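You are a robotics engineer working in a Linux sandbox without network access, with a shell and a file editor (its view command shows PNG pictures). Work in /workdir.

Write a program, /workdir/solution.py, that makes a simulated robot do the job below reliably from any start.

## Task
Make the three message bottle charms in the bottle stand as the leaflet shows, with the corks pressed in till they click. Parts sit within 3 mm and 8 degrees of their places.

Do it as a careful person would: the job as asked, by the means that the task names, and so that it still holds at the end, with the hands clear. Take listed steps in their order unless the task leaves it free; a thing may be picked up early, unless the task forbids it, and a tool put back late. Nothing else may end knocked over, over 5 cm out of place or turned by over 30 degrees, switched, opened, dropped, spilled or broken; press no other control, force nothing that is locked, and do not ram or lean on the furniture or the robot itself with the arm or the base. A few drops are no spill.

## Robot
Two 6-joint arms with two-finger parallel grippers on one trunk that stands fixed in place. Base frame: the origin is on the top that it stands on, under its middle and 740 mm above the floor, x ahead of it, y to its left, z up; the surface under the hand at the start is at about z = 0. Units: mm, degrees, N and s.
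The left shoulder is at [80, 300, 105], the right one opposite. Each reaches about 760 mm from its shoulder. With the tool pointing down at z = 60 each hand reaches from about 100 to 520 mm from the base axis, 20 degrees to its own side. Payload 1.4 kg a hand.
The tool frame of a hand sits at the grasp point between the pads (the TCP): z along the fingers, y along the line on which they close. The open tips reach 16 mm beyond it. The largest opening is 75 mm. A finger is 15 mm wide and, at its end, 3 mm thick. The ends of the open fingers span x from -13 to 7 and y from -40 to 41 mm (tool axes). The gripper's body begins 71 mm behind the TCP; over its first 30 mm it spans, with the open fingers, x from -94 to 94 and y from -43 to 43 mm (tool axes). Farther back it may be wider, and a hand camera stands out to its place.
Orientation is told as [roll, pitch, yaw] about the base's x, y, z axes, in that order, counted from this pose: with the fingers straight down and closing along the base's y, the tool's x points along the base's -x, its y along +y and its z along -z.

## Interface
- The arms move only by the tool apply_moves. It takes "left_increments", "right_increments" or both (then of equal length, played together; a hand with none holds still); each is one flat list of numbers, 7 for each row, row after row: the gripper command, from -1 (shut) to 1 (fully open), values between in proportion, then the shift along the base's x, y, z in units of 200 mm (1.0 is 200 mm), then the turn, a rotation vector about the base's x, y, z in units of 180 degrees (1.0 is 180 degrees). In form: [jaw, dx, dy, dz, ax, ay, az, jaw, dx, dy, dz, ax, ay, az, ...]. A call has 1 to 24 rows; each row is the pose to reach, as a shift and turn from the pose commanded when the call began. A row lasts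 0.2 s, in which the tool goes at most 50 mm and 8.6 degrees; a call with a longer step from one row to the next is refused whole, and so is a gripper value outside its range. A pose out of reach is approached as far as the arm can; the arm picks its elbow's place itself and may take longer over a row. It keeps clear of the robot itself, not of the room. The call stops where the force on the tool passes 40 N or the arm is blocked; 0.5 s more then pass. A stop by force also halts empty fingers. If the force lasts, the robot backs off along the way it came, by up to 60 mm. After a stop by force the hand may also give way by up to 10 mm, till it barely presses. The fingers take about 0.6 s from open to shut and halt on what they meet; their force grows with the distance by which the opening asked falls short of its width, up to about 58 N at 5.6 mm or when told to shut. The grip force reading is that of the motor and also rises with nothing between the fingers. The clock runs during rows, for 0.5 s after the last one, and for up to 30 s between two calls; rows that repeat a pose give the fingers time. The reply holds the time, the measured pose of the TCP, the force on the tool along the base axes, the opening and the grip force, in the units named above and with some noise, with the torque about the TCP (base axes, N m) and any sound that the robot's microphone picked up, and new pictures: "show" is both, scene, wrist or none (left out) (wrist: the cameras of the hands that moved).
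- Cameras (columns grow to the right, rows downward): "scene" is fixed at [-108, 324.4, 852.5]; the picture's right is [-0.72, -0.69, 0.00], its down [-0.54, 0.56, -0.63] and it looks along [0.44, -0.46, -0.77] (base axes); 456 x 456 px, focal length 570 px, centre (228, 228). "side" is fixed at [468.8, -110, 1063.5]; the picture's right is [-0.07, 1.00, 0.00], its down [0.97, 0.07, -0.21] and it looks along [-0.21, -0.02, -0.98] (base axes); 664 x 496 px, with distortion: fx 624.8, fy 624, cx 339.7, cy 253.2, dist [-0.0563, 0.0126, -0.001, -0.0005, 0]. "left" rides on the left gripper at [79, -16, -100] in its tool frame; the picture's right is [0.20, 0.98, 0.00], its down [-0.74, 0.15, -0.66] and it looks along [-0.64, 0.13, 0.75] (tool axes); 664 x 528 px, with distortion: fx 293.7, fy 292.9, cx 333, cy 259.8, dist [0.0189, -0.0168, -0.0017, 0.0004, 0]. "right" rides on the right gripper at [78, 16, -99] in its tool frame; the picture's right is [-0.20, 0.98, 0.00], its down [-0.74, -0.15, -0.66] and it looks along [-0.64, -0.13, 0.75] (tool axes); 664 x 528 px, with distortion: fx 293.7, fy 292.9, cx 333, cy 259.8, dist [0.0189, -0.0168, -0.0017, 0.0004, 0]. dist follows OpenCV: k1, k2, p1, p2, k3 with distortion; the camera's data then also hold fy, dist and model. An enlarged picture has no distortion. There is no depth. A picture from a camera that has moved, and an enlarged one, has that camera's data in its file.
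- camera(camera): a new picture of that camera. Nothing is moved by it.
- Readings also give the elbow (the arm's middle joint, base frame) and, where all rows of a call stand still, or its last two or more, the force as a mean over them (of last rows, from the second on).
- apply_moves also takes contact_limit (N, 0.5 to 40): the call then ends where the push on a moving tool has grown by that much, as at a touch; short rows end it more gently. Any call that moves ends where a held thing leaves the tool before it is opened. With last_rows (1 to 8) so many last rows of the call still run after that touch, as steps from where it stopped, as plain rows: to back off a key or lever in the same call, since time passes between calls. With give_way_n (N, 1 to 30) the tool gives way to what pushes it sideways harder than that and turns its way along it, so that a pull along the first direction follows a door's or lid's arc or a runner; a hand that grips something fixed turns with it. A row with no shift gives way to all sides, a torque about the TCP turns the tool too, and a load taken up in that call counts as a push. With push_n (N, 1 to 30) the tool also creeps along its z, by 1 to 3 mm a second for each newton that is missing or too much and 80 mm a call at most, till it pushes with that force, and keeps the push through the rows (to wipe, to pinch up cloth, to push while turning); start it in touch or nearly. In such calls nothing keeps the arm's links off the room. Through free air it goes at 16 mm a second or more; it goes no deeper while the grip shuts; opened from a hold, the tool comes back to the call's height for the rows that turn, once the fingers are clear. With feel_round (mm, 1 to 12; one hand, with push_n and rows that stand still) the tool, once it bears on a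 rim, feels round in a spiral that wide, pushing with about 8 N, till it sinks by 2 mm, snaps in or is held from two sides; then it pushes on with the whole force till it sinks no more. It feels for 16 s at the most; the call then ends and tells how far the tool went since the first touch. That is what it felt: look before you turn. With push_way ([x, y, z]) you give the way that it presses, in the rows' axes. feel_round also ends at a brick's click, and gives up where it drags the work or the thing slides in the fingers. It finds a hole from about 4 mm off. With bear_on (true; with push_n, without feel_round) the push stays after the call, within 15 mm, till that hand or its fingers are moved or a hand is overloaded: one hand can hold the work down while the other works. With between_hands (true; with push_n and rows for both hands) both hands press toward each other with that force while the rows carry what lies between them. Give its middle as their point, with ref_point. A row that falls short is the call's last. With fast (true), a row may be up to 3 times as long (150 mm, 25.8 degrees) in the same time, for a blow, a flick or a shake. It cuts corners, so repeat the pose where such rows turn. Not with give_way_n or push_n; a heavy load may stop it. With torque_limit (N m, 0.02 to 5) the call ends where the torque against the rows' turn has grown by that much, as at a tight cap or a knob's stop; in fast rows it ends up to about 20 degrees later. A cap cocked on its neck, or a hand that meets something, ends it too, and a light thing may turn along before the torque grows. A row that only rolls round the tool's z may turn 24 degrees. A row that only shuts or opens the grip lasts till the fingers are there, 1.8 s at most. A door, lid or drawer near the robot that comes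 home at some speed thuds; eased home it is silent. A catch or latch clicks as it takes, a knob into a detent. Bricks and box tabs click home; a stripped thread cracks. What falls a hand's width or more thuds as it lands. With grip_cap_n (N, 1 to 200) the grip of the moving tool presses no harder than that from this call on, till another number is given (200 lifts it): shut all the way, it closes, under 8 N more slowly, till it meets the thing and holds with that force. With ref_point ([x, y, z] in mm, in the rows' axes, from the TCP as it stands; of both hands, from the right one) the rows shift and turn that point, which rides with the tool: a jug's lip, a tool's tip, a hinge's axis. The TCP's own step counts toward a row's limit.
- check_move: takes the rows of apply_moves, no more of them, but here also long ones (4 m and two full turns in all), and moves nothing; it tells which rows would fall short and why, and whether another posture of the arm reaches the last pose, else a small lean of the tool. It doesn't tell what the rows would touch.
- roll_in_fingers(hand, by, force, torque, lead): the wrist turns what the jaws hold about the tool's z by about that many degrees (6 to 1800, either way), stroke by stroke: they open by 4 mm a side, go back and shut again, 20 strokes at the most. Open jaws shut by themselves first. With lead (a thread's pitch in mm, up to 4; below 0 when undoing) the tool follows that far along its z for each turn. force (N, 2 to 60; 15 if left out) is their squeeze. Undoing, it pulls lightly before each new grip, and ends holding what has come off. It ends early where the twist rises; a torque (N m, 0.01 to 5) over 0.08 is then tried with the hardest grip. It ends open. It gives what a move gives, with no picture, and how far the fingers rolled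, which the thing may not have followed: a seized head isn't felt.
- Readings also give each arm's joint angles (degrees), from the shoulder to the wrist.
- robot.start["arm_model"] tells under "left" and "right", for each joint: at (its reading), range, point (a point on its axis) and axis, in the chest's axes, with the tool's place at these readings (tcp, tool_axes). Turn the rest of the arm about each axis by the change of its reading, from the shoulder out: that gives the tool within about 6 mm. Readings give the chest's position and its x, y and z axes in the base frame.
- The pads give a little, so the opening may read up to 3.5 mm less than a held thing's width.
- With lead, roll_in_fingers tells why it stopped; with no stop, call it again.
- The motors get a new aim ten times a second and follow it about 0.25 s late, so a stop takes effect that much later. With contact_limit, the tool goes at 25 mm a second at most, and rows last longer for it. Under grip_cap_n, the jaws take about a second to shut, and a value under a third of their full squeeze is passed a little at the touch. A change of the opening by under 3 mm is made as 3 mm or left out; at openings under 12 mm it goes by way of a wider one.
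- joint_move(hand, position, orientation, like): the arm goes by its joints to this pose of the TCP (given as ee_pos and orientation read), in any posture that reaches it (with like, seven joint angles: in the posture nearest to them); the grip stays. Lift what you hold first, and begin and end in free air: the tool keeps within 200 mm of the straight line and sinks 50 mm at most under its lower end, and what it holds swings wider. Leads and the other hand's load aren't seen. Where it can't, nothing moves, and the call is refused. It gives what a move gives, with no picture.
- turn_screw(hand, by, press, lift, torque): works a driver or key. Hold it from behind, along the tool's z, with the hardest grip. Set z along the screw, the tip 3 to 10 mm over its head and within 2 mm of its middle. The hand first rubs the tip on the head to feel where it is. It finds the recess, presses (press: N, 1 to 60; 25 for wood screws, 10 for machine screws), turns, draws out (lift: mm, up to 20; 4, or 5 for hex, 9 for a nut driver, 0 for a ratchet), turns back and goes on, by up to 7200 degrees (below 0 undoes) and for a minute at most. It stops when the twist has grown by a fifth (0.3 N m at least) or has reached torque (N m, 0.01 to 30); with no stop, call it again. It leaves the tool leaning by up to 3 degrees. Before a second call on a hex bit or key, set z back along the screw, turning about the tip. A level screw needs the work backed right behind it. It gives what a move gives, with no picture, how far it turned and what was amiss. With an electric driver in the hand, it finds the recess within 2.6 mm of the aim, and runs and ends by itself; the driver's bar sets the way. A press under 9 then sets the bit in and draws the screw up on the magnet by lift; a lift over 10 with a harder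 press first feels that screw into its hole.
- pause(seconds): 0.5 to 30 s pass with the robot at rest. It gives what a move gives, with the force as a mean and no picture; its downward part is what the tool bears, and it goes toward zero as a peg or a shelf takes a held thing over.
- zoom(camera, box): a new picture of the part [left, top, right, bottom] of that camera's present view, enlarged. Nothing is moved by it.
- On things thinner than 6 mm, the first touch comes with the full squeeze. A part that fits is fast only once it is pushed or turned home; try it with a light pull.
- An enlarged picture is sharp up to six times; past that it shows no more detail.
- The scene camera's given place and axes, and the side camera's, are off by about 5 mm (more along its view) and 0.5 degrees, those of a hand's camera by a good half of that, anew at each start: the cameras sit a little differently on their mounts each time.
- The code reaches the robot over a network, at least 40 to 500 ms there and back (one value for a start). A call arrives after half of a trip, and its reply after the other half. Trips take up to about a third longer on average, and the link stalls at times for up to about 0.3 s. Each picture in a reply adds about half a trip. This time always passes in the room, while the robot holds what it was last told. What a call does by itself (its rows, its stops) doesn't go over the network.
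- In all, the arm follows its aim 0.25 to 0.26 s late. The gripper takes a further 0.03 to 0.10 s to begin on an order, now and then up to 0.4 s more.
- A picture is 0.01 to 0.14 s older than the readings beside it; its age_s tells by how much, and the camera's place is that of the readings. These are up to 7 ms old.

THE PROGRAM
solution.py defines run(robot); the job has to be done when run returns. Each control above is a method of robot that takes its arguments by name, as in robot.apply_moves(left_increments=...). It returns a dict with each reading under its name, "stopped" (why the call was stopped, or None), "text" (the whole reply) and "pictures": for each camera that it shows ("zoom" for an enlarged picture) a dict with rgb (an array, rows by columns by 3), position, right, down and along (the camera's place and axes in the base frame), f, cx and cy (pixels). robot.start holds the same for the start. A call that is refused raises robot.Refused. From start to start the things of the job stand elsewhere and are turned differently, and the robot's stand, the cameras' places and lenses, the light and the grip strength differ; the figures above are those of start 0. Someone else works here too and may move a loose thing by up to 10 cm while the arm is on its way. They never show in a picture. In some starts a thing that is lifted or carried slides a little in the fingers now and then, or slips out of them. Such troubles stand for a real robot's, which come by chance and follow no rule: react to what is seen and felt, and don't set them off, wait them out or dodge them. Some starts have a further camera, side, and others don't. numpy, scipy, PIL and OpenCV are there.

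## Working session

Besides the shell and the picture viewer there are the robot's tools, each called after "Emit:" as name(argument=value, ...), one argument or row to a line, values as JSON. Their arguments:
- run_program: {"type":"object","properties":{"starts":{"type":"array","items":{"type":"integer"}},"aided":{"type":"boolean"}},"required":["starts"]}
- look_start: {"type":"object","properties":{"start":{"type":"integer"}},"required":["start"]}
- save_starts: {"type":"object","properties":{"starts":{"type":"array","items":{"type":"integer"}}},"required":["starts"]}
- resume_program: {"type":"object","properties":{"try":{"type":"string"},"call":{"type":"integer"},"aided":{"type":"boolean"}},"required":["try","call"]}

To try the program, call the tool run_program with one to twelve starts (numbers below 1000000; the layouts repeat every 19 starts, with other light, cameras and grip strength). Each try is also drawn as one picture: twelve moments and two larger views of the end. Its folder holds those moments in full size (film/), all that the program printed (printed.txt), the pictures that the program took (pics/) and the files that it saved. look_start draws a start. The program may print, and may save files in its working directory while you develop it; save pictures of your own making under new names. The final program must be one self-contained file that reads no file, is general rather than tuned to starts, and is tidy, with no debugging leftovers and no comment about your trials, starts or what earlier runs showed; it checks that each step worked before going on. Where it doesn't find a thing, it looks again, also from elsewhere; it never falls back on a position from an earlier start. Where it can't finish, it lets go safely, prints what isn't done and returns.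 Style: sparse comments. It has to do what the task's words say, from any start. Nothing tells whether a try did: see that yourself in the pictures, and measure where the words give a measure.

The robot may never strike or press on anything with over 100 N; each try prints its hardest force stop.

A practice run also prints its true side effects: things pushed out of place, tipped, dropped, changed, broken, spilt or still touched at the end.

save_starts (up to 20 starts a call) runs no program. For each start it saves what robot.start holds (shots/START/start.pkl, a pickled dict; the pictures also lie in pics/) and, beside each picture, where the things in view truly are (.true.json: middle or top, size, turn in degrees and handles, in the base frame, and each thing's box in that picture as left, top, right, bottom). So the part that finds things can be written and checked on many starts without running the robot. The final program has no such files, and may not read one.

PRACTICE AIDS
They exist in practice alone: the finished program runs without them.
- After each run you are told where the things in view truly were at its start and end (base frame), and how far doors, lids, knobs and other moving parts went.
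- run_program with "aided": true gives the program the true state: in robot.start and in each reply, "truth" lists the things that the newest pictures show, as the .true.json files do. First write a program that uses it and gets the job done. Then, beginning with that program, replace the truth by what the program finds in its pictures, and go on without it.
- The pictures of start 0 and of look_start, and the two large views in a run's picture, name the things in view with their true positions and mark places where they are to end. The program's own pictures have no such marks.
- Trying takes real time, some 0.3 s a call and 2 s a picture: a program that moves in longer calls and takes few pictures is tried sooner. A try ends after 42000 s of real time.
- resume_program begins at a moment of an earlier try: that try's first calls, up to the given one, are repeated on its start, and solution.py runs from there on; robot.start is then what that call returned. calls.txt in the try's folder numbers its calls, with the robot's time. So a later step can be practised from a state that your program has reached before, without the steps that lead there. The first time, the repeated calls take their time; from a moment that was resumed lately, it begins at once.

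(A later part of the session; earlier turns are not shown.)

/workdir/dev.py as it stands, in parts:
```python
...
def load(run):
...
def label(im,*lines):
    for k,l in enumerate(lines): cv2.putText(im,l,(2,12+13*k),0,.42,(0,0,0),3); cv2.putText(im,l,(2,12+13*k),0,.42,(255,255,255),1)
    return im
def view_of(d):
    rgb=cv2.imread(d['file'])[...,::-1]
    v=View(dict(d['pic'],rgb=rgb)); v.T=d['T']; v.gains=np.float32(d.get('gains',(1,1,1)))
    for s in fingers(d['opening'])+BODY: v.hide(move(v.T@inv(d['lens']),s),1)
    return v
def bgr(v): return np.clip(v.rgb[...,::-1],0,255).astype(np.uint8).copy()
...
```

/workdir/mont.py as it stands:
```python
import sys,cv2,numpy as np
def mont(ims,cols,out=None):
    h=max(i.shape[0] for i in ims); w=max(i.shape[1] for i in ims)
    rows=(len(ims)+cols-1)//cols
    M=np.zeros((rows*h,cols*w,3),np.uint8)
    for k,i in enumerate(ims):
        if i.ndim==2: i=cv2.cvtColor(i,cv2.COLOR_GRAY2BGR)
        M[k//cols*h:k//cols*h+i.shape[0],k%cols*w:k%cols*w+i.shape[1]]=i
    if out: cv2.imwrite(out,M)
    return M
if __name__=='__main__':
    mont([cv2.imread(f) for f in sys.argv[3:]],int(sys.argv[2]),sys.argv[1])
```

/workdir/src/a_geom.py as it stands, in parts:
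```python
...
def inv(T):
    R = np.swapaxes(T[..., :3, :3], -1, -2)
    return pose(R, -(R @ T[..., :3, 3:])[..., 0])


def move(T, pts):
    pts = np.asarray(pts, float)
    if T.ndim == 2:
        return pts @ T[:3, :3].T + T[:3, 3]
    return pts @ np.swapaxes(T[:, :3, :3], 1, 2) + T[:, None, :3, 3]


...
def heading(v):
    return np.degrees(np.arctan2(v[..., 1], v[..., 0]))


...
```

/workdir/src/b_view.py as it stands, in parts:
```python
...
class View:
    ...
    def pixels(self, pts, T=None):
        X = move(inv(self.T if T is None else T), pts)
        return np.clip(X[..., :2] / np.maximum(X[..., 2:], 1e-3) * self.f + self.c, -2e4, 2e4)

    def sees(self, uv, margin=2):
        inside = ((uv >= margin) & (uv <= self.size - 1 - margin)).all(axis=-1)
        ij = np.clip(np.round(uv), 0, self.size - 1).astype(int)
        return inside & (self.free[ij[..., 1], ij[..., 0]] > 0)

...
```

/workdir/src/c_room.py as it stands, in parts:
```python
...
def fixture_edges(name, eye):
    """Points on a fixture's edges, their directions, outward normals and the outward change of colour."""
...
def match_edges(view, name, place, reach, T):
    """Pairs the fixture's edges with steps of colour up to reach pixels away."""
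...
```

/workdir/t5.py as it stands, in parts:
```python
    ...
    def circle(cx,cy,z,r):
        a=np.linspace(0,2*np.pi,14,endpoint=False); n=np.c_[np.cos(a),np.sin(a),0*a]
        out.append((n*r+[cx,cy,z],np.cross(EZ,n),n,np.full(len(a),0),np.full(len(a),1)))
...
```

```bash
cd /workdir && sed -n 2140,2513p solution.py
```

```text
class Hands(Planner):
    """Takes parts, carries them and puts them in."""

    def grip(self, arm, part, hold):
        """Goes over a part, looks once more and takes hold of it; gives the picture from above it."""
        in_part = inv(part.T) @ hold.tool
        self.park(self.other(arm))
        arm.set_opening(hold.opening)
        self.travel(arm, arm.joints_for(above(hold.tool, HOVER)))
        wide = self.look(arm)
        if self.clear_view(wide.eye, part.place) > 2:
            if not self.follow_up(part, self.zoom(arm, wide, (part.place, part.reach + 12))):
                raise Trouble(f"the {part} does not show where it was")
            self.seat(part)
        self.scan(arm, wide, part.place, 130)
        tool = part.T @ in_part
        if self.room_for(arm, arm.joints_for(tool), hold.opening, [part])[0] < 0:
            raise Trouble(f"no room to take the {part}")
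        arm.approach(*[above(tool, by) for by in (26, 14, 6, 0)])
        for _ in range(2):
            if norm(arm.short_of(tool)) > 1.6:
                arm.approach(tool)
        arm.set_opening(0, grip_cap_n=SQUEEZE[part.kind])
        grasp = as_held(part, inv(arm.tool) @ part.T)
        if not 2 * part.radius - 4 < arm.opening < part.width(grasp) + 2:
            raise Trouble(f"the fingers missed the {part}")
        arm.held, arm.taken, arm.grasp = part, grasp, grasp
        return wide

    def lift(self, arm, part, hold):
        """Picks a part up; tells whether it came without the fabric."""
        before = self.grip(arm, part, hold)
        arm.rise(above(arm.tool, HOVER))
        if self.cloth.distance(part.place[None])[0] > part.reach + 60:
            return True
        arm.approach(before.T @ inv(arm.lens))
        before.hide(move(part.T, part.points()), 3.0)
        return not cloth_moved(before, self.look(arm), part.place)

    def measure(self, arm, slot=None):
        """Looks at the held part, and at the bottle that it is meant for."""
        part, bottle = arm.held, self.installed.get(("bottle", slot))
        if not arm.holds():
            raise Trouble(f"the {part} has left the fingers")
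        balls = [(move(arm.tool, arm.grasp[:3, 3]), part.reach + 14)]
        if bottle is not None:
            balls.append((self.mouth(part.kind, slot), 16))
        view = self.zoom(arm, self.look(arm), *balls)
        self.gauge(arm, view)
        if part.kind == "cork" and slot is not None:
            arm.grasp = arm.grasp @ inv(part.T) @ part.eyelet(view)[0]
        if bottle is not None:
            view.hide(move(part.T, part.points()), 2.0)
            if self.follow_up(bottle, view, 2):
                self.seat(bottle)

    def carry(self, arm, target, slot=None):
        """Brings the held part over a target, as measured there; gives the hold for it, if there is one."""
        moved, stand_sure = False, slot is None
        for _ in range(7):
            if "stand" in self.astray and not stand_sure:
                self.seek_stand(arm)
                stand_sure = True
            aim = target()
            hold = None if aim is None else self.putting(arm, arm.held, arm.grasp, aim)
            if hold is None:
                break
            far, turned = gap(above(hold.tool, HOVER), arm.tool)
            if moved and far < 12 and turned < 9:
                return hold
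            stops = self.way(arm, arm.joints_for(above(hold.tool, HOVER)))
            if stops is None:
                self.tried.append(hold.tool)
                continue
            arm.swing(stops)
            moved = True
            try:
                self.measure(arm, slot)
            except Trouble:
                if slot is not None or not arm.holds():
                    raise
        return None

    def let_go(self, arm, opening):
        part, tool = arm.held, arm.tool
        part.T, part.P, part.view = tool @ arm.grasp, spread(1.0, 2.0), None
        arm.set_opening(opening)
        arm.held = None
        arm.rise(above(tool, HOVER))

    def set_down(self, arm, planned=None):
        """Puts the held part down as planned, or else wherever the grasp allows; tells whether it stayed so."""
        part = arm.held
        part.T = arm.tool @ arm.grasp
        level = unit(part.axis * (1, 1, 0) + 1e-3 * EX)
        for target in (planned, self.put_aside(part), self.put_aside(part, level),
                       self.put_aside(part, part.axis, (0, 5, 10))):
            hold = self.carry(arm, lambda: target)
            if hold is not None:
                return self.lower(arm, hold)
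        return self.lower(arm, self.straight_down(arm))

    def shed(self, arm, pick):
        """Raises a part till the fabric that hangs on it slips off, and lays it down close by without a turn."""
        part = arm.held
        back = pick._replace(tool=part.T @ inv(arm.grasp))
        hold = self.putting(arm, part, arm.grasp, self.close_by(part, arm.grasp, 24, 8))
        arm.rise(above(back.tool, 92))
        return self.lower(arm, hold or back)

    def lower(self, arm, hold):
        part = arm.held
        arm.approach(*[above(hold.tool, by) for by in (20, 9, 4)])
        arm.line(hold.tool, 3.0)
        self.let_go(arm, hold.opening)
        stayed = self.follow_up(part, self.zoom(arm, self.look(arm), (part.place, part.reach + 12)))
        if stayed:
            self.seat(part)
        return stayed

    def straight_down(self, arm):
        """The lowest hold right under the hand in which nothing is touched."""
        part, opening = arm.held, arm.opening + 8
        tools = shift(np.outer(np.arange(0, 400, 2.0), -EZ)) @ arm.tool
        room = np.minimum(self.room_for(arm, arm.joints_for(tools), opening, [part]),
                          self.distance(move(tools @ arm.grasp, part.points()), [part]).min(1))
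        return Hold(0.0, tools[np.argmin(np.r_[room[1:] > 0.5, False])], opening, 0.0)

    def insert(self, arm, slot):
        """Brings the held part home and lets go of it."""
        part = arm.held

        def target():
            return self.in_stand(part, arm.grasp, slot, measured=True)

        def home():
            """The tool's pose at the end, and how deep the part is in by then."""
            if target() is None:
                raise Trouble(f"the {part} has slid in the fingers")
            place = target().poses[0, :3, 3]
            return pose(heading_kept, place) @ inv(arm.grasp), (self.mouth(part.kind, slot) - place)[2] + part.depth(EZ)

        hold = self.carry(arm, target, slot)
        if hold is None:
            raise Trouble(f"the {part} sits badly in the fingers")
        heading_kept = (hold.tool @ arm.grasp)[:3, :3]
        self.tried.append(hold.tool)
        for aside in NUDGES:
            tool, depth = home()
            arm.approach(*[shift(EZ * (max(depth, 0) + by)) @ tool for by in (18, 11)])
            self.measure(arm, slot)
            tool, depth = home()
            tool = shift(aside) @ tool
            if norm(arm.short_of(tool)[:2]) > 12:
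                raise Trouble(f"the {part} is not over its place any more")
            for _ in range(3):
                arm.approach(*[shift(EZ * (max(depth, 0) + by)) @ tool for by in (6, 2.5)])
                if norm(arm.short_of(tool)[:2]) < 0.6:
                    break
            inside = shift(EZ * max(depth - 7, 0)) @ tool
            stopped = arm.line(inside, 2.5)
            if not stopped and arm.short_of(inside)[2] < -2.6:
                stopped = arm.wiggle(inside)
            if not stopped and arm.short_of(inside)[2] > -3.2:
                break
        else:
            raise Trouble(f"the {part} does not go in")
        if part.kind == "cork":
            arm.set_opening(0, grip_cap_n=200)
            self.press(arm, IN_GRIP)
        else:
            arm.line(tool, 2.5)
        self.let_go(arm, hold.opening)

    @staticmethod
    def press(arm, forces):
        """Presses ever harder till the cork clicks, and takes the push off again."""
        for newtons in forces:
            if not arm.snapped:
                arm.push(newtons)
        arm.ease_off()

    def press_on_top(self, arm, cork, slot):
        """Presses a cork that stands loose in its bottle with the fingertips, one on each side of the eyelet."""
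        wide = self.look(arm)
        cork.T = pose(along_axis(EZ, cork.T[:3, :3]), self.mouth("cork", slot) + EZ * (SEATED["cork"] + 1))
        if not self.follow_up(cork, self.zoom(arm, wide, (cork.place, cork.reach + 12))):
            raise Trouble("the cork does not stand in its bottle")
        top = self.mouth("cork", slot) + EZ * (SEATED["cork"] + 7)
        tool = pose(along_axis(-EZ, arm.tool[:3, :3]), top) @ shift(-16 * EZ)
        arm.set_opening(10)
        arm.approach(*[shift(EZ * by) @ tool for by in (22, 14, 9, 1)])
        self.press(arm, ON_TOP)
        arm.rise(above(tool, HOVER))

    def free_hands(self):
        """After a mishap: brings both hands into free air and empties them."""
        for arm in self.arms.values():
            if arm.held is not None and not arm.holds():
                arm.held.T = arm.tool @ arm.grasp
                self.forget(arm.held)
                arm.held = None
            if arm.held is None and arm.jaw == -1:
                arm.set_opening(arm.opening + 9)
            if arm.tool[2, 3] < 105 and self.room_for(arm, arm.q, arm.opening, [arm.held])[0] < 25:
                arm.rise(above(arm.tool, min(HOVER, 120 - arm.tool[2, 3])))
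            if arm.held is not None:
                self.set_down(arm)


# ---------------------------------------------------------------- the job

ORDER = {"bottle": [None] * 3, "pearl": PEARLS, "scroll": SCROLLS, "cork": [None] * 3}
SLOTS = ("left", "middle", "right")


class Job(Hands):
    """Makes the charms in the leaflet's order, and checks each step."""

    def __init__(self, robot):
        super().__init__(robot)
        self.aligned = set()

    def peer(self, slot):
        """An enlarged picture from straight above a place in the stand."""
        for hand in ("right", "right", "left", "left"):
            arm, mouth = self.arms[hand], self.mouth("bottle", slot)
            wide = self.look_at(arm, mouth + EZ * 48, 185)
            if wide is not None and "stand" in self.astray:
                self.seek_stand(arm)
            elif wide is not None and norm(self.mouth("bottle", slot) - mouth) < 8:
                return self.zoom(arm, wide, (mouth + EZ * 48, 22))
        raise Trouble("no view into the stand")

    def confirm(self, part, slot):
        """Looks whether a part is in its place, and notes it as done if so."""
        view = self.peer(slot)
        part.T = pose(along_axis(EZ, part.T[:3, :3]), self.mouth(part.kind, slot) + EZ * SEATED[part.kind])
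        part.P = spread(1.0, 1.5)
        if part.kind in ("bottle", "cork"):
            there = self.follow_up(part, view) and norm((part.place - self.mouth(part.kind, slot))[:2]) < 2
        else:
            there = part.shows_inside(view)
        if not there:
            self.forget(part)
            raise Trouble(f"the {part} is not in the stand")
        self.seat(part)
        part.home, self.installed[part.kind, slot] = slot, part

    def fetch(self, kind, slot):
        """A loose part for a slot, freshly measured, or None."""
        look = ORDER[kind][slot] or kind

        def loose():
            return [part for part in self.parts if part.look == look and part.home is None]

        def effort(part):
            away = norm(part.place - self.mouth(kind, slot))
            return -999 if away < 25 else away - 300 * part.axis[2] + 900 * part.tries

        for _ in range(4):
            if look in self.last_seen or all(part.tries for part in loose()):
                self.survey([look], self.last_seen.pop(look, self.mouth(kind, slot)))
            self.weed()
            if not loose():
                break
            part = min(loose(), key=effort)
            if self.inspect(part):
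                part.tries += 1
                return part
        return None

    def install(self, kind, slot):
        part, failures = self.fetch(kind, slot), len(self.tried)
        if part is None and kind in ("bottle", "cork"):
            raise Trouble(f"no loose {kind} was found")
        if part is None:
            # It may have dropped into its bottle.
            self.parts.append(new_part(ORDER[kind][slot]))
            return self.confirm(self.parts[-1], slot)
        for _ in range(6):
            plan = self.plan(part, slot)
            if plan is None:
                raise Trouble(f"no way to take the {part}")
            arm = plan.arm
            self.tried.append(plan.pick.tool)
            alone = self.lift(arm, part, plan.pick)
            if alone and plan.target is None:
                break
            stayed = self.set_down(arm, plan.target) if alone else self.shed(arm, plan.pick)
            if not stayed and not self.inspect(part):
                raise Trouble(f"the {part} did not stay where it was set down")
        else:
            raise Trouble(f"the {part} did not get to the stand")
        arm.snapped = False
        try:
            self.insert(arm, slot)
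        except Trouble:
            if arm.held is None or arm.holds() or norm((arm.tool[:3, 3] - self.mouth(kind, slot))[:2]) > 30:
                raise
            self.let_go(arm, 2 * part.radius + 8)
        if kind == "cork" and not arm.snapped:
            self.press_on_top(arm, part, slot)
            if not arm.snapped:
                raise Trouble("the cork did not click")
        self.confirm(part, slot)
        del self.tried[failures:]

    def align(self, slot):
        """Sees to it that a finished charm stands upright, with its eyelet facing the front."""
        cork = self.installed["cork", slot]
        for _ in range(4):
            view = self.peer(slot)
            foot = move(self.estimate.place("stand"), (HOLES[slot], 0, STAND_FLOOR))
            if not self.follow_up(cork, view):
                axis = unit(cork.slide(view, [cork.T], 12)[1][0] - foot)
                cork.T = pose(along_axis(axis, cork.T[:3, :3]), foot + axis * norm(cork.place - foot))
                if not self.follow_up(cork, view):
                    raise Trouble("a cork does not show in the stand")
            cork.T = cork.eyelet(view)[0]
            askew = wrap(heading(cork.T[:3, 0]) - self.estimate["stand"][2], 180)
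            lean = np.degrees(np.cross(EZ, unit(cork.place - foot)))
            if abs(askew) < 4 and norm(lean) < 2:
                return self.aligned.add(slot)
            self.twist(cork, -askew, shift(foot) @ pose(rot(-lean)) @ shift(-foot))

    def twist(self, cork, degrees, righting):
        """Takes a charm by its cork, turns it about its axis and rights it."""
        arm, tools = self.arms["right"], cork.T @ pose(SPINS) @ inv(pose(DOWN, EZ * 13))
        for share in (1.0, 0.5, 0.25):
            spin = pose(turn(EZ, degrees * share))
            free = self.room_for(arm, arm.joints_for(righting @ cork.T @ spin @ inv(cork.T) @ tools), 34, [cork]) > 2
            for _, hold in self.holds(arm, tools[free], np.zeros(free.sum()), [34, 28], [cork]):
                self.grip(arm, cork, hold)
                arm.line(righting @ arm.tool @ arm.grasp @ spin @ inv(arm.grasp), 8.0)
                return self.let_go(arm, hold.opening)
        raise Trouble("no way to turn the charm")

    def attempt(self, step, *arguments):
        try:
            self.free_hands()
            step(*arguments)
        except (Trouble, self.robot.Refused, ValueError, IndexError, cv2.error) as trouble:
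            print(f"Mishap: {trouble}.")

    def work(self):
        self.map_room()
        self.survey(COUNTS)
        before = None
        for kind in ORDER:
            for slot in [0, 1, 2] * 6:
                if (kind, slot) not in self.installed and (before is None or (before, slot) in self.installed):
                    self.attempt(self.install, kind, slot)
            before = kind
        for slot in [0, 1, 2] * 2:
            if ("cork", slot) in self.installed and slot not in self.aligned:
                self.attempt(self.align, slot)

    def finish(self):
        for arm in list(self.arms.values()) * 2:
            self.attempt(self.park, arm)
        for slot, name in enumerate(SLOTS):
            undone = [kind for kind in ORDER if (kind, slot) not in self.installed]
            if undone:
                print(f"Not done: the {name} charm lacks its {', '.join(undone)}.")
            elif slot not in self.aligned:
                print(f"Not done: the {name} charm was not seen upright with its eyelet to the front.")


def run(robot):
    job = Job(robot)
    job.attempt(job.work)
    job.finish()
```

```bash
cd /workdir && grep -n -i "stop\|left the" runs/058_start705/calls.txt | head; ls runs/058_start705/film; python3 - <<'E'
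import re
L=open('/workdir/runs/058_start705/calls.txt').read().splitlines()
print(len(L)); print(set(re.sub(r'^\d+ [\d.]+ s ','',l) for l in L))
E
```

```text
00_0s.png
01_52s.png
02_76s.png
03_117s.png
04_166s.png
05_232s.png
06_288s.png
07_399s.png
08_553s.png
09_731s.png
10_810s.png
11_937s.png
637
{'camera', 'zoom', 'apply_moves'}
```

View /workdir/runs/058_start705/film.png

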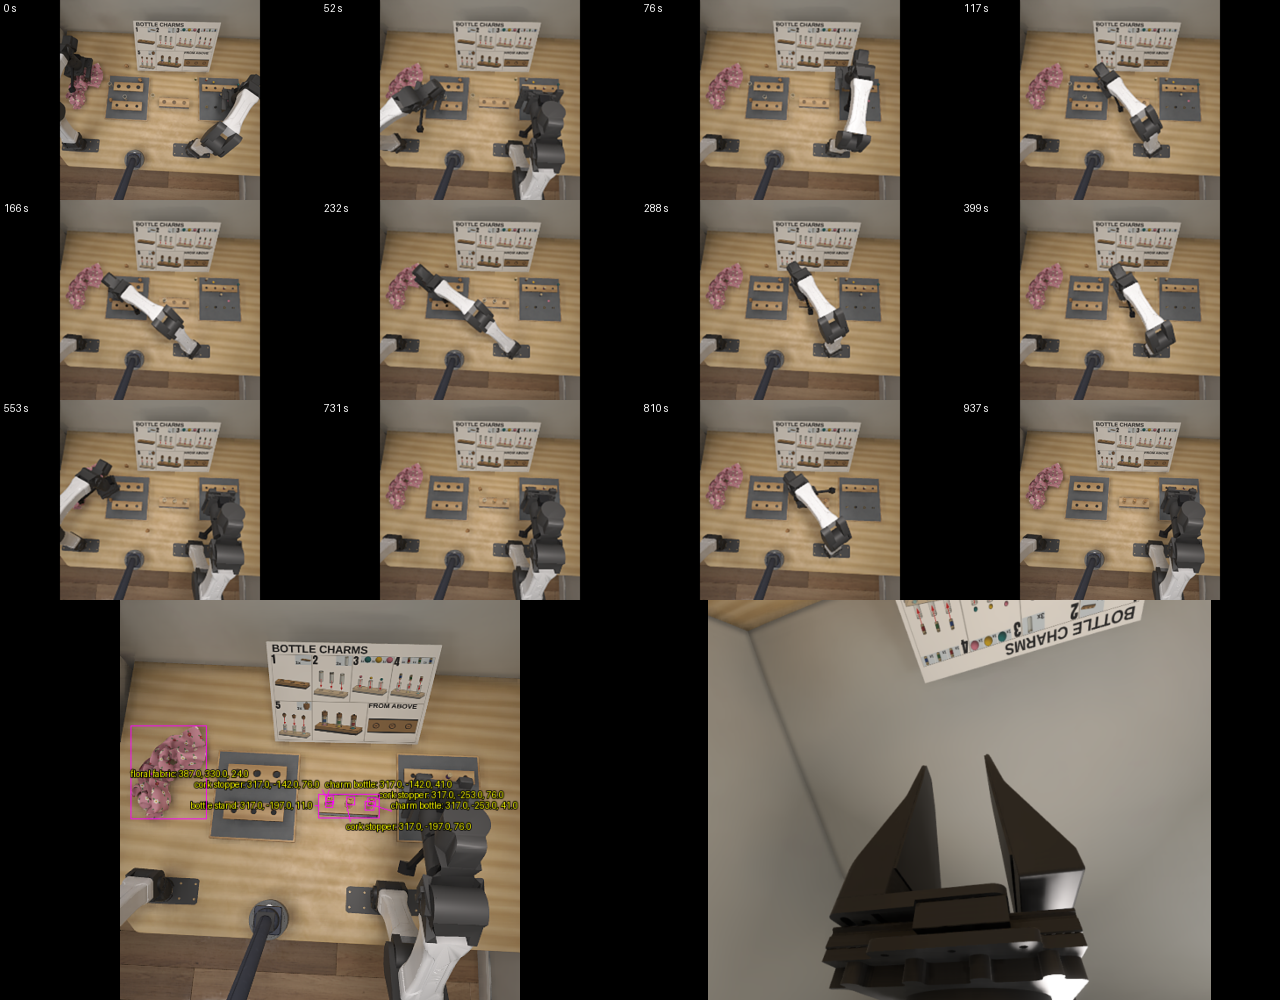

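```bash
cd /workdir && cat dev.py && cat src/x_dev.py && cat lg.sh && ./lg.sh 057_start612 0 180 '' 220 | head -120
```

```text
# loads the library part of the program and a run's saved views
import pickle,glob,json,os,sys,time
import numpy as np,cv2
from mont import mont
for f in sorted(glob.glob('/workdir/src/[a-w]_*.py')): exec(compile(open(f).read(),f,'exec'))
np.set_printoptions(precision=2,suppress=True,linewidth=200)
def load(run):
    V=pickle.load(open(f'/workdir/runs/{run}/views.pkl','rb'))
    files=[f for f in sorted(glob.glob(f'/workdir/runs/{run}/pics/*.png')) if not os.path.basename(f).startswith('000')]
    if not glob.glob(f'/workdir/runs/{run}/pics/000*'): files=files[1:]
    for k,d in enumerate(V):
        d['file']=files[d.get('k',k)]
    if 'gains' not in V[0]:
        for hand in ('left','right'):
            g=tint(V,hand)
            for d in V:
                if d['hand']==hand: d['gains']=g
    return V
def tint(V,hand):
    out=[]
    for d in V:
        if d['hand']==hand and d['tag']=='wide' and len(out)<1000:
            v=view_of(d)
            for n,P in d['places'].items():
                if n!='stand':
                    uv=v.pixels(move(P,grid(np.arange(-100,100,10),[-110,-90,0,10,110],[8]))); c=sample(v.rgb,uv)[v.sees(uv)]
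                    out+=list(c[:,1:2]/c)
    return np.median(out,0)
def draw(v,part,T,size=200,half=None):
    half=half or part.reach+6
    p=Patch(v,T[:3,3],half,size/2/half); im=bgr(p); im=np.clip(im*(130/max(np.median(im),40)),0,255).astype(np.uint8)
    own,uv,n,w=part_edges(p,T,part.kind)
    for a in uv: cv2.circle(im,tuple(np.round(a*8).astype(int).tolist()),5,(0,0,255),-1,cv2.LINE_AA,3)
    return im[:size,:size].copy()
def label(im,*lines):
    for k,l in enumerate(lines): cv2.putText(im,l,(2,12+13*k),0,.42,(0,0,0),3); cv2.putText(im,l,(2,12+13*k),0,.42,(255,255,255),1)
    return im
def view_of(d):
    rgb=cv2.imread(d['file'])[...,::-1]
    v=View(dict(d['pic'],rgb=rgb)); v.T=d['T']; v.gains=np.float32(d.get('gains',(1,1,1)))
    for s in fingers(d['opening'])+BODY: v.hide(move(v.T@inv(d['lens']),s),1)
    return v
def bgr(v): return np.clip(v.rgb[...,::-1],0,255).astype(np.uint8).copy()
def hull(im,v,pts,col,sc=1):
    uv=(v.pixels(pts)+0.5)*sc-0.5
    cv2.polylines(im,[cv2.convexHull(np.round(uv*8).astype(np.int32))],True,col,1,cv2.LINE_AA,3)
exec(open('/workdir/src/x_restore.py').read())


import pickle, time, traceback
np.set_printoptions(precision=2, suppress=True, linewidth=200)
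DEV = dict(views=[], robot=None, n=0, k=-1, things=[], fits=[], t0=time.time())
LOGF = open('log.txt', 'w')
def say(*a):
    print('[%d %ds]' % (DEV['n'], time.time() - DEV['t0']), *a, file=LOGF, flush=True)
def note_truth(truth):
    if isinstance(truth, dict): truth = truth.get('things') or sum([v.get('things', v) if isinstance(v, dict) else v for v in truth.values()], [])
    DEV['truth'] = truth
    for t in truth:
        many = t['name'] in ('charm bottle', 'cork stopper')
        DEV['things'] = [o for o in DEV['things'] if o['name'] != t['name'] or (many and norm(np.subtract(o['centre'], t['centre'])) > 15)] + [t]
class Spy:
    def __init__(s, robot):
        s._r = robot; s.start = robot.start; s.Refused = robot.Refused
        if robot.start.get('truth'): note_truth(robot.start['truth'])
    def __getattr__(s, name):
        f = getattr(s._r, name)
        def call(**kw):
            r = f(**kw); DEV['n'] += 1
            if r.get('pictures'): DEV['pic'] = list(r['pictures'].values())[0]; DEV['k'] += len(r['pictures'])
            if r.get('truth'): note_truth(r['truth'])
            if r.get('stopped'): say('STOP', r['stopped'])
            for l in r['text'].split('\n'):
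                if l.split(':')[0].split('_')[0] not in ('clock', 'left', 'right', 'chest position', 'chest axes') and name not in ('camera', 'zoom') and l.strip() and 'joints allow' not in l: say('TEXT', l[:300])
            return r
        return call
def keep(view, arm, tag):
    view.k = len(DEV['views'])
    DEV['views'].append(dict(n=DEV['n'], k=DEV['k'], things=list(DEV['things']), leaflet=DEV.get('leaflet'), tag=tag, hand=arm.hand, pic={k: v for k, v in DEV['pic'].items() if k != 'rgb'}, T=view.T.copy(), lens=arm.lens,
        opening=arm.opening, places=arm.estimate.places(), truth=DEV.get('truth'), q=arm.q.copy(), tool=arm.tool, gains=view.gains, grasp=arm.grasp.copy() if arm.held else None))
def after(cls, name):
    def wrap_(g):
        f = getattr(cls, name)
        def h(*a, **k):
            t = time.time(); r = f(*a, **k); DEV['dt'] = time.time() - t; g(r, *a, **k); return r
        setattr(cls, name, h)
    return wrap_
_look = Cell.look
def look(self, arm):
    before = arm.tool @ arm.lens; DEV['leaflet'] = self.leaflet; DEV['cell'] = self
    v = _look(self, arm); keep(v, arm, 'wide')
    say('look', 'v%d' % v.k, arm.hand, arm.q.round(), [m[:2] for m in v.matched], *(['ASTRAY', self.astray] if self.astray else []), 'inno', np.array(gap(before, v.T)))
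    return v
Cell.look = look
@after(Arm, 'enlarge')
def _(v, self, *a, **k): keep(v, self, 'zoom')
def true_of(part, T):
    cell = DEV['cell']; word = {'cork': 'stopper'}.get(part.kind, part.kind)
    ts = [t for t in DEV.get('truth') or [] if t['name'].endswith(word) and t['name'].startswith(part.colour or '')]
    if not ts: return ''
    G = gauge(cell); t = min(ts, key=lambda t: norm(move(G, t['centre']) - T[:3, 3]))
    return 'err %s tilt %.0f/%s' % ((T[:3, 3] - move(G, t['centre'])).round(1), angle(T[:3, 2], EZ), t['tilt'])
def gauge(cell):
    A = []; B = []
    for t in DEV['things']:
        for n in RACKS:
            if n.split()[0] in t['name'] and n.split()[-1] in t['name'] and (n == 'stand') == ('stand' in t['name']):
                A.append(t['centre'][:2]); B.append(cell.estimate[n][:2])
    if not A: return np.eye(4)
    A, B = np.array(A), np.array(B); a, b = A - A.mean(0), B - B.mean(0)
    th = np.degrees(np.arctan2((a[:, 0] * b[:, 1] - a[:, 1] * b[:, 0]).sum(), (a * b).sum()))
    return flat(*B.mean(0), th) @ flat(*-A.mean(0), 0)
def fitted(tag, part, view, T, text):
    DEV['fits'].append(dict(tag=tag, kind=part.kind, colour=part.colour, view=view.k, T=T.copy(), text=text, n=DEV['n']))
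    say(tag, 'f%d' % (len(DEV['fits']) - 1), part, T[:3, 3].round(1), T[:3, 2].round(2), text, true_of(part, T))
@after(Part, 'plausible')
def _(r, part, view, T, quality): fitted('seen' if r else 'NOT', part, view, T, 'q%.2f c%.2f m%.3f k%.1f' % (quality, *part.colouring(view, T), part.marks(view, T)))
@after(Watch, 'follow_up')
def _(r, self, part, view, *a, **k): fitted('follow' if r else 'NOFOLLOW', part, view, part.T, '')
@after(Watch, 'gauge')
def _(r, self, arm, view): fitted('gauge', arm.held, view, arm.held.T, 'q%.2f at %s ax %s' % (r, arm.grasp[:3, 3].round(1), arm.grasp[:3, 2].round(2)))
@after(Watch, 'seat')
def _(r, self, part): say('   seated', part.place.round(1), true_of(part, part.T))
@after(Arm, 'line')
def _(r, arm, T, step=15.0, **k): say('  line', arm.hand, 'left', (arm.tool[:3, 3] - T[:3, 3]).round(2), '%.2f' % gap(arm.tool, T)[1], 'F', arm.force.round(1), 'w', arm.opening)
@after(Arm, 'wiggle')
def _(r, arm, T): say('  WIGGLE', arm.hand, 'left', (arm.tool[:3, 3] - T[:3, 3]).round(2), 'F', arm.force.round(1))
@after(Arm, 'set_opening')
def _(r, arm, mm, *a, **k): say('  jaw', mm, k, arm.opening, arm.reply[arm.hand + '_grasp_force'])
@after(Part, 'eyelet')
def _(r, part, view): say('  eyelet', heading(r[0][:3, 0]).round(1), '%.2f' % r[1])
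@after(Arm, 'push')
def _(r, arm, n): say('  push', n, 'F', arm.force.round(1), 'z %.1f' % arm.tool[2, 3], 'snapped' if arm.snapped else '')
@after(Arm, 'ease_off')
def _(r, arm): say('  eased', 'F', arm.force.round(1), 'z %.1f' % arm.tool[2, 3])
_check = Arm.check_command
def check_command(arm):
    d = arm.command[:3, 3] - read_pose(arm.reply, arm.hand)[:3, 3]
    if norm(d) > 4 or arm.crept: say('  command off', d.round(1))
    _check(arm)
Arm.check_command = check_command
@after(Job, 'peer')
def _(v, self, slot): say('PEER', slot, 'v%d' % v.k, 'slant %.0f' % angle(v.eye - self.mouth('bottle', slot), EZ), sorted(k for k, s in self.installed if s == slot))
def attempt(self, step, *a):
    name = step.__name__ + ' ' + ' '.join(str(getattr(x, 'hand', x)) for x in a)
    try:
        self.free_hands()
        if step.__name__ in ('install', 'align'): snapshot(self, 's%d' % DEV['n']); say('BEGIN', name, 'clock', max(arm.reply['clock'] for arm in self.arms.values()))
        step(*a)
    except Trouble as e:
        say('TROUBLE', name, e); snapshot(self, 't%d' % DEV['n']); DEV['troubles'] = DEV.get('troubles', 0) + 1
        if DEV['troubles'] < 7: print('T%d' % DEV['n'], name, e)
        if DEV['troubles'] > 12: finish(); raise SystemExit
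    except Exception:
        say('CRASH', traceback.format_exc()); print('CRASH', name)
        DEV['crashes'] = DEV.get('crashes', 0) + 1
        if DEV['crashes'] > 2: finish(); raise SystemExit
    if step.__name__ == 'install': finish()
Job.attempt = attempt
_plan = Planner.plan
def plan(self, part, slot):
    t = time.time(); p = _plan(self, part, slot)
    if True:
        if p is None: say('PLAN', part, 'NONE'); snapshot(self, 'noplan%d' % DEV['n'])
        else:
            g = inv(p.pick.tool) @ part.T
            say('PLAN', part, part.place.round(), part.axis.round(2), p.arm.hand, 'home' if p.target is None else 'up' if p.target.poses[0][2, 2] > .9 else 'relay', 'cost %.0f' % p.cost, 'at', g[:3, 3].round(1), 'lean %.0f' % np.degrees(np.arctan2(-g[0, 2], -g[2, 2])), 'open', p.pick.opening, 'fab %.0f' % p.pick.fabric, '%.0fs' % (time.time() - t))
    return p
Planner.plan = plan
@after(Hands, 'lift')
def _(r, self, arm, part, hold):
    if DEV.pop('cm', None): say('LIFT', 'alone' if r else 'CAUGHT', 'fab', round(hold.fabric)); r or print('fabric', round(hold.fabric), r)
_cm = cloth_moved
def cloth_moved(a, b, p):
    DEV['cm'] = 1; say('  same place?', np.array(gap(a.T, b.T))); return _cm(a, b, p)
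def snapshot(cell, name):
    parts = [dict(p.__dict__, view=p.view.k if p.view is not None else None) for p in cell.parts]
    pickle.dump(dict(parts=parts, x=cell.estimate.x, P=cell.estimate.P, leaflet=cell.leaflet, pro=cell.cloth.pro.astype(np.int16), con=cell.cloth.con.astype(np.int16), n=DEV['n'], aligned=cell.aligned, tried=cell.tried, last_seen=cell.last_seen, held={h: cell.parts.index(a.held) if a.held in cell.parts else None for h, a in cell.arms.items()},
        arms={h: {k: v for k, v in a.__dict__.items() if k not in ('robot', 'estimate', 'held', 'reply')} for h, a in cell.arms.items()}), open(name + '.pkl', 'wb'))
def finish():
    pickle.dump(DEV['views'], open('views.pkl', 'wb')); pickle.dump(DEV['fits'], open('fits.pkl', 'wb'))
#!/bin/bash
# lg.sh run from to [grep -v pattern]: log lines between two call numbers
awk -v a=$2 -v b=$3 '{n=substr($1,2)+0; if (n>=a && n<=b) print}' /workdir/runs/$1/log.txt | grep -v -E "${4:-zzzz}" | sed -E 's/ [0-9]+s\]/]/; s/\[ +/[/g; s/ +/ /g; s/\. / /g; s/\.\]/]/g' | cut -c1-${5:-170}
[3] look v0 right [-68 -21 14 83 -23 98] ['sc', 'st'] inno [1.47 2.3 ]
[5] look v1 right [3 10 -4 81 -37 78] ['st', 'bo'] inno [9.24 0.74]
[8] look v2 right [9 -0 7 85 20 -97] ['sc', 'st'] inno [10.43 2.2 ]
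[10] look v3 right [73 -16 28 82 28 -91] ['bo', 'st'] inno [4.93 0.8 ]
[13] look v4 right [-73 27 -25 85 -24 29] ['sc'] inno [3.05 0.4 ]
[17] look v5 left [-70 -3 -1 83 -24 111] ['bo', 'st'] inno [5.46 2.13]
[19] look v6 left [-54 -1 -6 84 -20 33] ['bo', 'st'] inno [1.94 0.49]
[21] look v7 left [-25 13 -17 83 28 -55] ['bo', 'st'] inno [2.52 0.61]
[23] look v8 left [-25 15 -10 77 17 -101] ['bo'] inno [1.99 0.28]
[26] look v9 right [-25 3 -8 80 8 -24] ['sc'] inno [1.07 0.45]
[27] seen f0 pink pearl [342.3 -514.5 15.6] [-0.01 0.01 1 ] q0.94 c1.00 m0.035 k0.0 
[27] seated [342.6 -514.8 14.9] 
[28] seen f1 yellow pearl [443.7 -590.7 14.4] [0.01 -0.01 1 ] q0.93 c0.98 m0.142 k-0.1 
[28] seated [443.2 -590.4 14.9] 
[29] seen f2 teal pearl [462.4 -388.5 14.1] [0.01 -0.01 1 ] q0.83 c0.91 m0.022 k-0.3 
[29] seated [462.1 -388.6 14.5] 
[30] seen f3 green scroll [316.1 -581.1 21.9] [0.01 -0.01 1 ] q0.85 c1.00 m0.083 k0.0 
[30] seated [315.6 -580.3 23.4] 
[31] seen f4 purple scroll [400.9 -519 28.6] [-0.02 0.01 1 ] q0.69 c1.00 m0.026 k0.0 
[31] seated [397.6 -517.3 33 ] 
[32] seen f5 red scroll [356.5 -368.5 21.2] [0.01 0.01 1 ] q0.77 c1.00 m0.187 k0.0 
[32] seated [355.6 -368.9 23 ] 
[33] NOT f6 cork [331.4 -281.4 12 ] [0.97 0.26 0 ] q0.28 c0.45 m0.008 k-0.3 
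[34] NOT f7 cork [382.7 -527.2 26.6] [0.02 -1 0 ] q0.12 c0.56 m0.008 k-0.9 
[35] NOT f8 cork [299.8 -281.3 10.9] [0.98 0.19 0.03] q0.12 c0.56 m0.011 k-0.8 
[36] seen f9 blue scroll [334.4 -409 23.9] [-0 0 1] q0.82 c1.00 m0.012 k0.0 
[36] seated [334.7 -409 23.5] 
[38] look v20 right [-8 6 -11 82 -4 -8] ['sc'] inno [0.39 0.3 ]
[39] seen f10 cork [470.1 -20.1 20.9] [0.93 0.36 -0.02] q0.94 c0.96 m0.067 k0.0 
[39] seated [472.4 -17 18.2] 
[40] NOT f11 cork [424.8 -35.5 23.1] [0.81 0.42 -0.41] q0.35 c0.50 m0.008 k0.0 
[41] NOT f12 cork [360.7 -68.5 13.1] [0.98 0.21 0.01] q0.16 c0.32 m0.015 k-0.5 
[43] look v24 right [14 12 -15 79 -16 12] ['bo', 'sc', 'st'] inno [1.34 0.04]
[44] NOT f13 bottle [447.7 221.6 11.4] [0.98 0.18 -0.1 ] q0.41 c0.30 m0.014 k1.0 
[45] seen f14 cork [467.4 85.8 18.2] [-1 -0.09 0.02] q0.98 c0.88 m0.060 k1.0 
[45] seated [467.3 85.8 18.2] 
[46] NOT f15 cork [433.4 212.5 15 ] [1 0.01 -0.02] q0.27 c0.16 m0.009 k-0.8 
[47] seen f16 cork [344.1 30.6 18.9] [0.49 -0.87 0.01] q1.00 c0.81 m0.059 k1.0 
[47] seated [344.3 31.1 18.2] 
[48] NOT f17 cork [622.9 -455 2.8] [0.28 -0.94 -0.2 ] q0.42 c0.87 m0.037 k0.0 
[49] NOT f18 cork [467.9 216.4 16.9] [-0.99 -0.13 -0.03] q0.08 c0.09 m0.047 k-1.5 
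[50] seen f19 bottle [361.2 116.3 43.3] [-0.01 -0.02 1 ] q0.82 c0.90 m0.007 k0.6 
[50] seated [363.4 123.8 37.6] 
[51] NOT f20 bottle [424.6 243 16.7] [0.04 -1 -0.01] q0.23 c0.27 m0.004 k-0.8 
[54] look v33 left [-34 12 -15 74 11 -34] ['bo', 'st'] inno [2.49 0.17]
[55] seen f21 bottle [311.4 160.7 38.5] [-0 -0 1] q0.84 c0.15 m0.009 k1.0 
[55] seated [311.7 161 37.5] 
[56] seen f22 bottle [290 -35.4 39.1] [-0 -0 1] q0.84 c0.33 m0.008 k1.0 
[56] seated [290.4 -36.3 37.5] 
[57] NOT f23 cork [382.8 290.1 6.3] [-0.16 0.99 0.05] q0.20 c0.27 m0.010 k-0.8 
[59] look v37 left [-18 15 -21 82 -1 -19] ['bo'] inno [1.16 0.1 ]
[59] BEGIN install bottle 0 clock 113.5
[62] look v38 right [24 12 9 58 -27 22] ['bo', 'st'] inno [1.68 0.31]
[63] seen f24 bottle [289.6 -36.6 39 ] [-0 -0 1] q0.87 c0.21 m0.016 k1.0 
[63] seated [289.9 -35.9 37.6] 
[63] PLAN bottle [290 -36 38] [-0 -0 1] right home cost 1 at [0 -0 27] lean -0 open 33.5 fab 269 0s
[64] jaw 33.5 {} 33.7 0.2
[66] look v40 right [43 21 -5 72 0 64] ['bo', 'st'] ASTRAY {'scroll board'} inno [2.34 0.05]
[67] follow f25 bottle [289.6 -36 37.6] [-0 -0 1] 
[67] seated [289.6 -36.2 37.5] 
[68] line right left [-0.16 0.3 -0.17] 0.32 F [1.6 1.4 0.2] w 33.7
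[69] line right left [-0.27 0.07 0.51] 0.33 F [2 3.7 2.3] w 33.7
[70] line right left [0.18 0.35 2.77] 0.34 F [-0.7 0.1 0 ] w 33.7
[71] line right left [0.08 -0 -0.43] 0.23 F [-0.7 0.9 0.4] w 33.7
[72] jaw 0 {'grip_cap_n': 35} 19.0 34.2
[75] look v42 right [31 14 3 71 0 1] ['bo', 'st'] ASTRAY {'scroll board'} inno [0.8 0.2]
[76] gauge f26 bottle [311 -148 82.6] [0.01 -0 1 ] q0.53 at [-0.7 -0 25 ] ax [0 -0.01 -1 ] 
[77] line right left [-1.11 0.02 -0.27] 0.43 F [2.6 1.4 -0.8] w 19.0
[78] line right left [0.42 0.18 1.38] 0.27 F [-1.1 0.7 1 ] w 19.0
[79] look v44 right [31 14 7 66 1 1] ['bo', 'st'] ASTRAY {'scroll board'} inno [0.22 0.12]
[80] gauge f27 bottle [312.4 -149.2 63.5] [0 -0 1] q0.53 at [-0.7 -0 25 ] ax [0 -0.01 -1 ] 
[81] line right left [-0.02 -0.37 0.96] 0.25 F [2.6 1.3 1.9] w 19.0
[82] line right left [0.49 -0.25 1.23] 0.36 F [-0.6 -0.1 0.6] w 19.0
[83] line right left [0.61 -0.38 7.63] 0.36 F [3 0.9 6.7] w 19.0
[84] WIGGLE right left [-0.47 0.15 7.43] F [-1.3 -2 3.6]
[85] line right left [-0.66 0.16 -1.97] 0.27 F [-1.9 -1 -2 ] w 19.0
[86] line right left [0.3 0.34 0.53] 0.27 F [-0.2 0.1 0.5] w 19.0
[87] look v46 right [31 14 8 66 1 1] ['bo', 'st'] ASTRAY {'scroll board'} inno [0.56 0.09]
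[88] gauge f28 bottle [312.8 -149.7 62.3] [-0.01 0 1 ] q0.54 at [-0.7 -0.1 25 ] ax [0 -0 -1] 
[89] line right left [-0.01 -0.28 -0.15] 0.31 F [0.6 0.7 0.9] w 19.0
[90] line right left [-0.09 -0.33 0.16] 0.23 F [0.8 0.5 1.1] w 19.0
[91] line right left [0.06 -0.31 7.62] 0.49 F [2.1 1.9 4.7] w 18.7
[92] WIGGLE right left [-0.41 -0.33 7.68] F [-1.3 -1.3 2.9]
[93] line right left [-1.06 -0.57 -1.1 ] 0.09 F [-5.3 -3.4 -1.8] w 18.7
[94] line right left [0.83 0.42 1.86] 0.30 F [0.3 -0.1 1.1] w 18.7
[95] look v48 right [31 14 7 66 1 1] ['bo', 'st'] ASTRAY {'scroll board'} inno [0.39 0.14]
[96] gauge f29 bottle [312.9 -149.5 63.6] [-0.01 0 1 ] q0.53 at [-0.6 -0.1 25 ] ax [0 -0 -1] 
[97] line right left [-0.11 -0.26 0.07] 0.19 F [-0.1 0.1 -0.3] w 18.7
[98] line right left [0.64 -0.21 0.75] 0.32 F [0 0.5 0.5] w 18.7
[99] line right left [-0.45 -0.58 -2.41] 0.21 F [-0.4 -0.4 -0.4] w 18.7
[100] line right left [-0.04 -0.1 0.57] 0.30 F [-1 -1.9 -0.7] w 18.7
[101] line right left [0.28 0.57 7.63] 0.41 F [2.9 2 6 ] w 18.7
[102] WIGGLE right left [-0.2 0.5 7.59] F [0.4 0.2 4.5]
[103] line right left [-0.59 0.34 -1.16] 0.37 F [-0.6 -0.6 -1 ] w 18.7
[104] line right left [0.72 1.05 1.28] 0.15 F [-0.1 -0.3 0.5] w 18.7
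[105] look v50 right [32 15 7 66 1 1] ['bo', 'st'] ASTRAY {'scroll board'} inno [0.48 0.14]
[106] gauge f30 bottle [312.5 -148.9 63.3] [-0 0 1] q0.52 at [-0.7 -0.1 25 ] ax [0 -0 -1] 
[107] line right left [0.58 -0.45 0.44] 0.17 F [1.6 0.6 0.1] w 18.7
[108] line right left [0.07 -0.77 1.04] 0.19 F [0.3 -0.9 1.4] w 18.7
[109] line right left [-0.56 -0.05 -2.55] 0.24 F [-0.3 -1.5 -1.2] w 18.7
[110] line right left [-0.63 0.84 -0.15] 0.33 F [-1.2 -1.2 -0.7] w 18.7
[111] line right left [-0.23 1.3 -1.46] 0.29 F [0.4 -0.9 -0.2] w 18.7
[112] line right left [1.06 0.75 1.52] 0.16 F [-0.4 0.4 -0.3] w 18.7
[113] line right left [-0.1 0.05 7.5 ] 0.25 F [3.8 2.7 6.9] w 18.7
[114] WIGGLE right left [0.13 -1.19 7.76] F [-0.6 0.2 4 ]
[115] line right left [-1.33 -0.32 0.38] 0.23 F [-1.9 0.1 -0.5] w 18.7
[116] line right left [0.38 0.63 2.04] 0.31 F [-0.2 0.7 0.7] w 18.7
[117] look v52 right [31 14 8 66 1 1] ['bo', 'st'] ASTRAY {'scroll board'} inno [0.65 0.17]
[118] gauge f31 bottle [311.6 -148.9 63.9] [0 -0 1] q0.53 at [-0.8 -0 24.9] ax [0 -0 -1] 
[119] line right left [-1.37 0.93 -1.47] 0.35 F [1 0.9 0.9] w 18.7
[120] line right left [0.43 -1.43 0.23] 0.25 F [0.3 1 0.1] w 18.7
[121] line right left [-0.57 -1.02 -1.84] 0.35 F [-0.9 -1.3 -1 ] w 18.7
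[122] line right left [0.05 -0.34 0.75] 0.34 F [-1.5 -0.7 0.2] w 18.7
[123] line right left [1.17 0.81 7.78] 0.37 F [1.9 1 5.8] w 18.7
[124] WIGGLE right left [0.62 0.11 7.71] F [-1.2 -0.6 3.8]
[124] TROUBLE install bottle 0 the bottle does not go in
[126] look v54 right [35 -4 26 67 1 -2] ['bo'] ASTRAY {'stand', 'scroll board'} inno [1.12 0.25]
[127] gauge f32 bottle [232.1 -183.4 73.4] [-0 0.01 1 ] q0.53 at [-0.8 -0 24.8] ax [-0 -0 -1] 
[128] line right left [-0.39 -0 1.11] 0.25 F [0.2 0.3 0.4] w 18.7
[129] line right left [-0.25 -0.13 0.27] 0.25 F [0.1 1 0.8] w 18.7
```

```bash
cd /workdir && cat > ov.py <<'E'
from dev import *
run=sys.argv[1]; V=load(run); ims=[]
for k in map(int,sys.argv[2:]):
    d=V[k]; v=view_of(d); im=bgr(v); txt=[]
    for name,P in d['places'].items():
        own,_,_,_=fixture_edges(name,move(inv(P),v.eye)); uv=v.pixels(move(P,own))
        for a in uv[v.sees(uv)]: cv2.circle(im,tuple(np.round(a*8).astype(int).tolist()),7,(0,0,255),-1,cv2.LINE_AA,3)
        o,n,seen,shown=match_edges(v,name,P,2,v.T)
        if len(o):
            good=np.abs(((v.pixels(move(P,o))-seen)*n).sum(1))<0.8
            for a in v.pixels(move(P,o[good])): cv2.circle(im,tuple(np.round(a*8).astype(int).tolist()),8,(0,255,0),-1,cv2.LINE_AA,3)
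            txt.append('%s %d/%d'%(name[:3],good.sum(),shown))
    print(k,d['hand'],txt,{n[:3]:np.r_[P[:2,3],heading(P[:3,0])].round(1).tolist() for n,P in d['places'].items()})
    ims.append(label(im,'v%d'%k,*txt))
while len(ims)%2: ims.append(ims[0]*0)
cv2.imwrite('v/a.png',np.vstack([np.hstack(ims[k:k+2]) for k in range(0,len(ims),2)]))
E
python3 ov.py 057_start612 0 1 2 3
```

```text
0 right ['scr 332/342', 'sta 135/148'] {'scr': [346.4, -482.6, -99.7], 'sta': [311.8, -201.8, -90.8]}
1 right ['bot 385/396', 'sta 44/105'] {'bot': [363.5, 58.2, -91.1], 'scr': [351.2, -494.3, -100.1], 'sta': [318.8, -213.3, -91.2]}
2 right ['scr 218/222', 'sta 185/207'] {'bot': [355.7, 63.8, -89.8], 'scr': [356.8, -487.5, -98.6], 'sta': [317.0, -207.6, -89.7]}
3 right ['bot 331/360', 'scr 34/54', 'sta 75/154'] {'bot': [354.2, 63.5, -89.6], 'scr': [356.3, -484.2, -98.5], 'sta': [316.3, -204.6, -89.6]}
```

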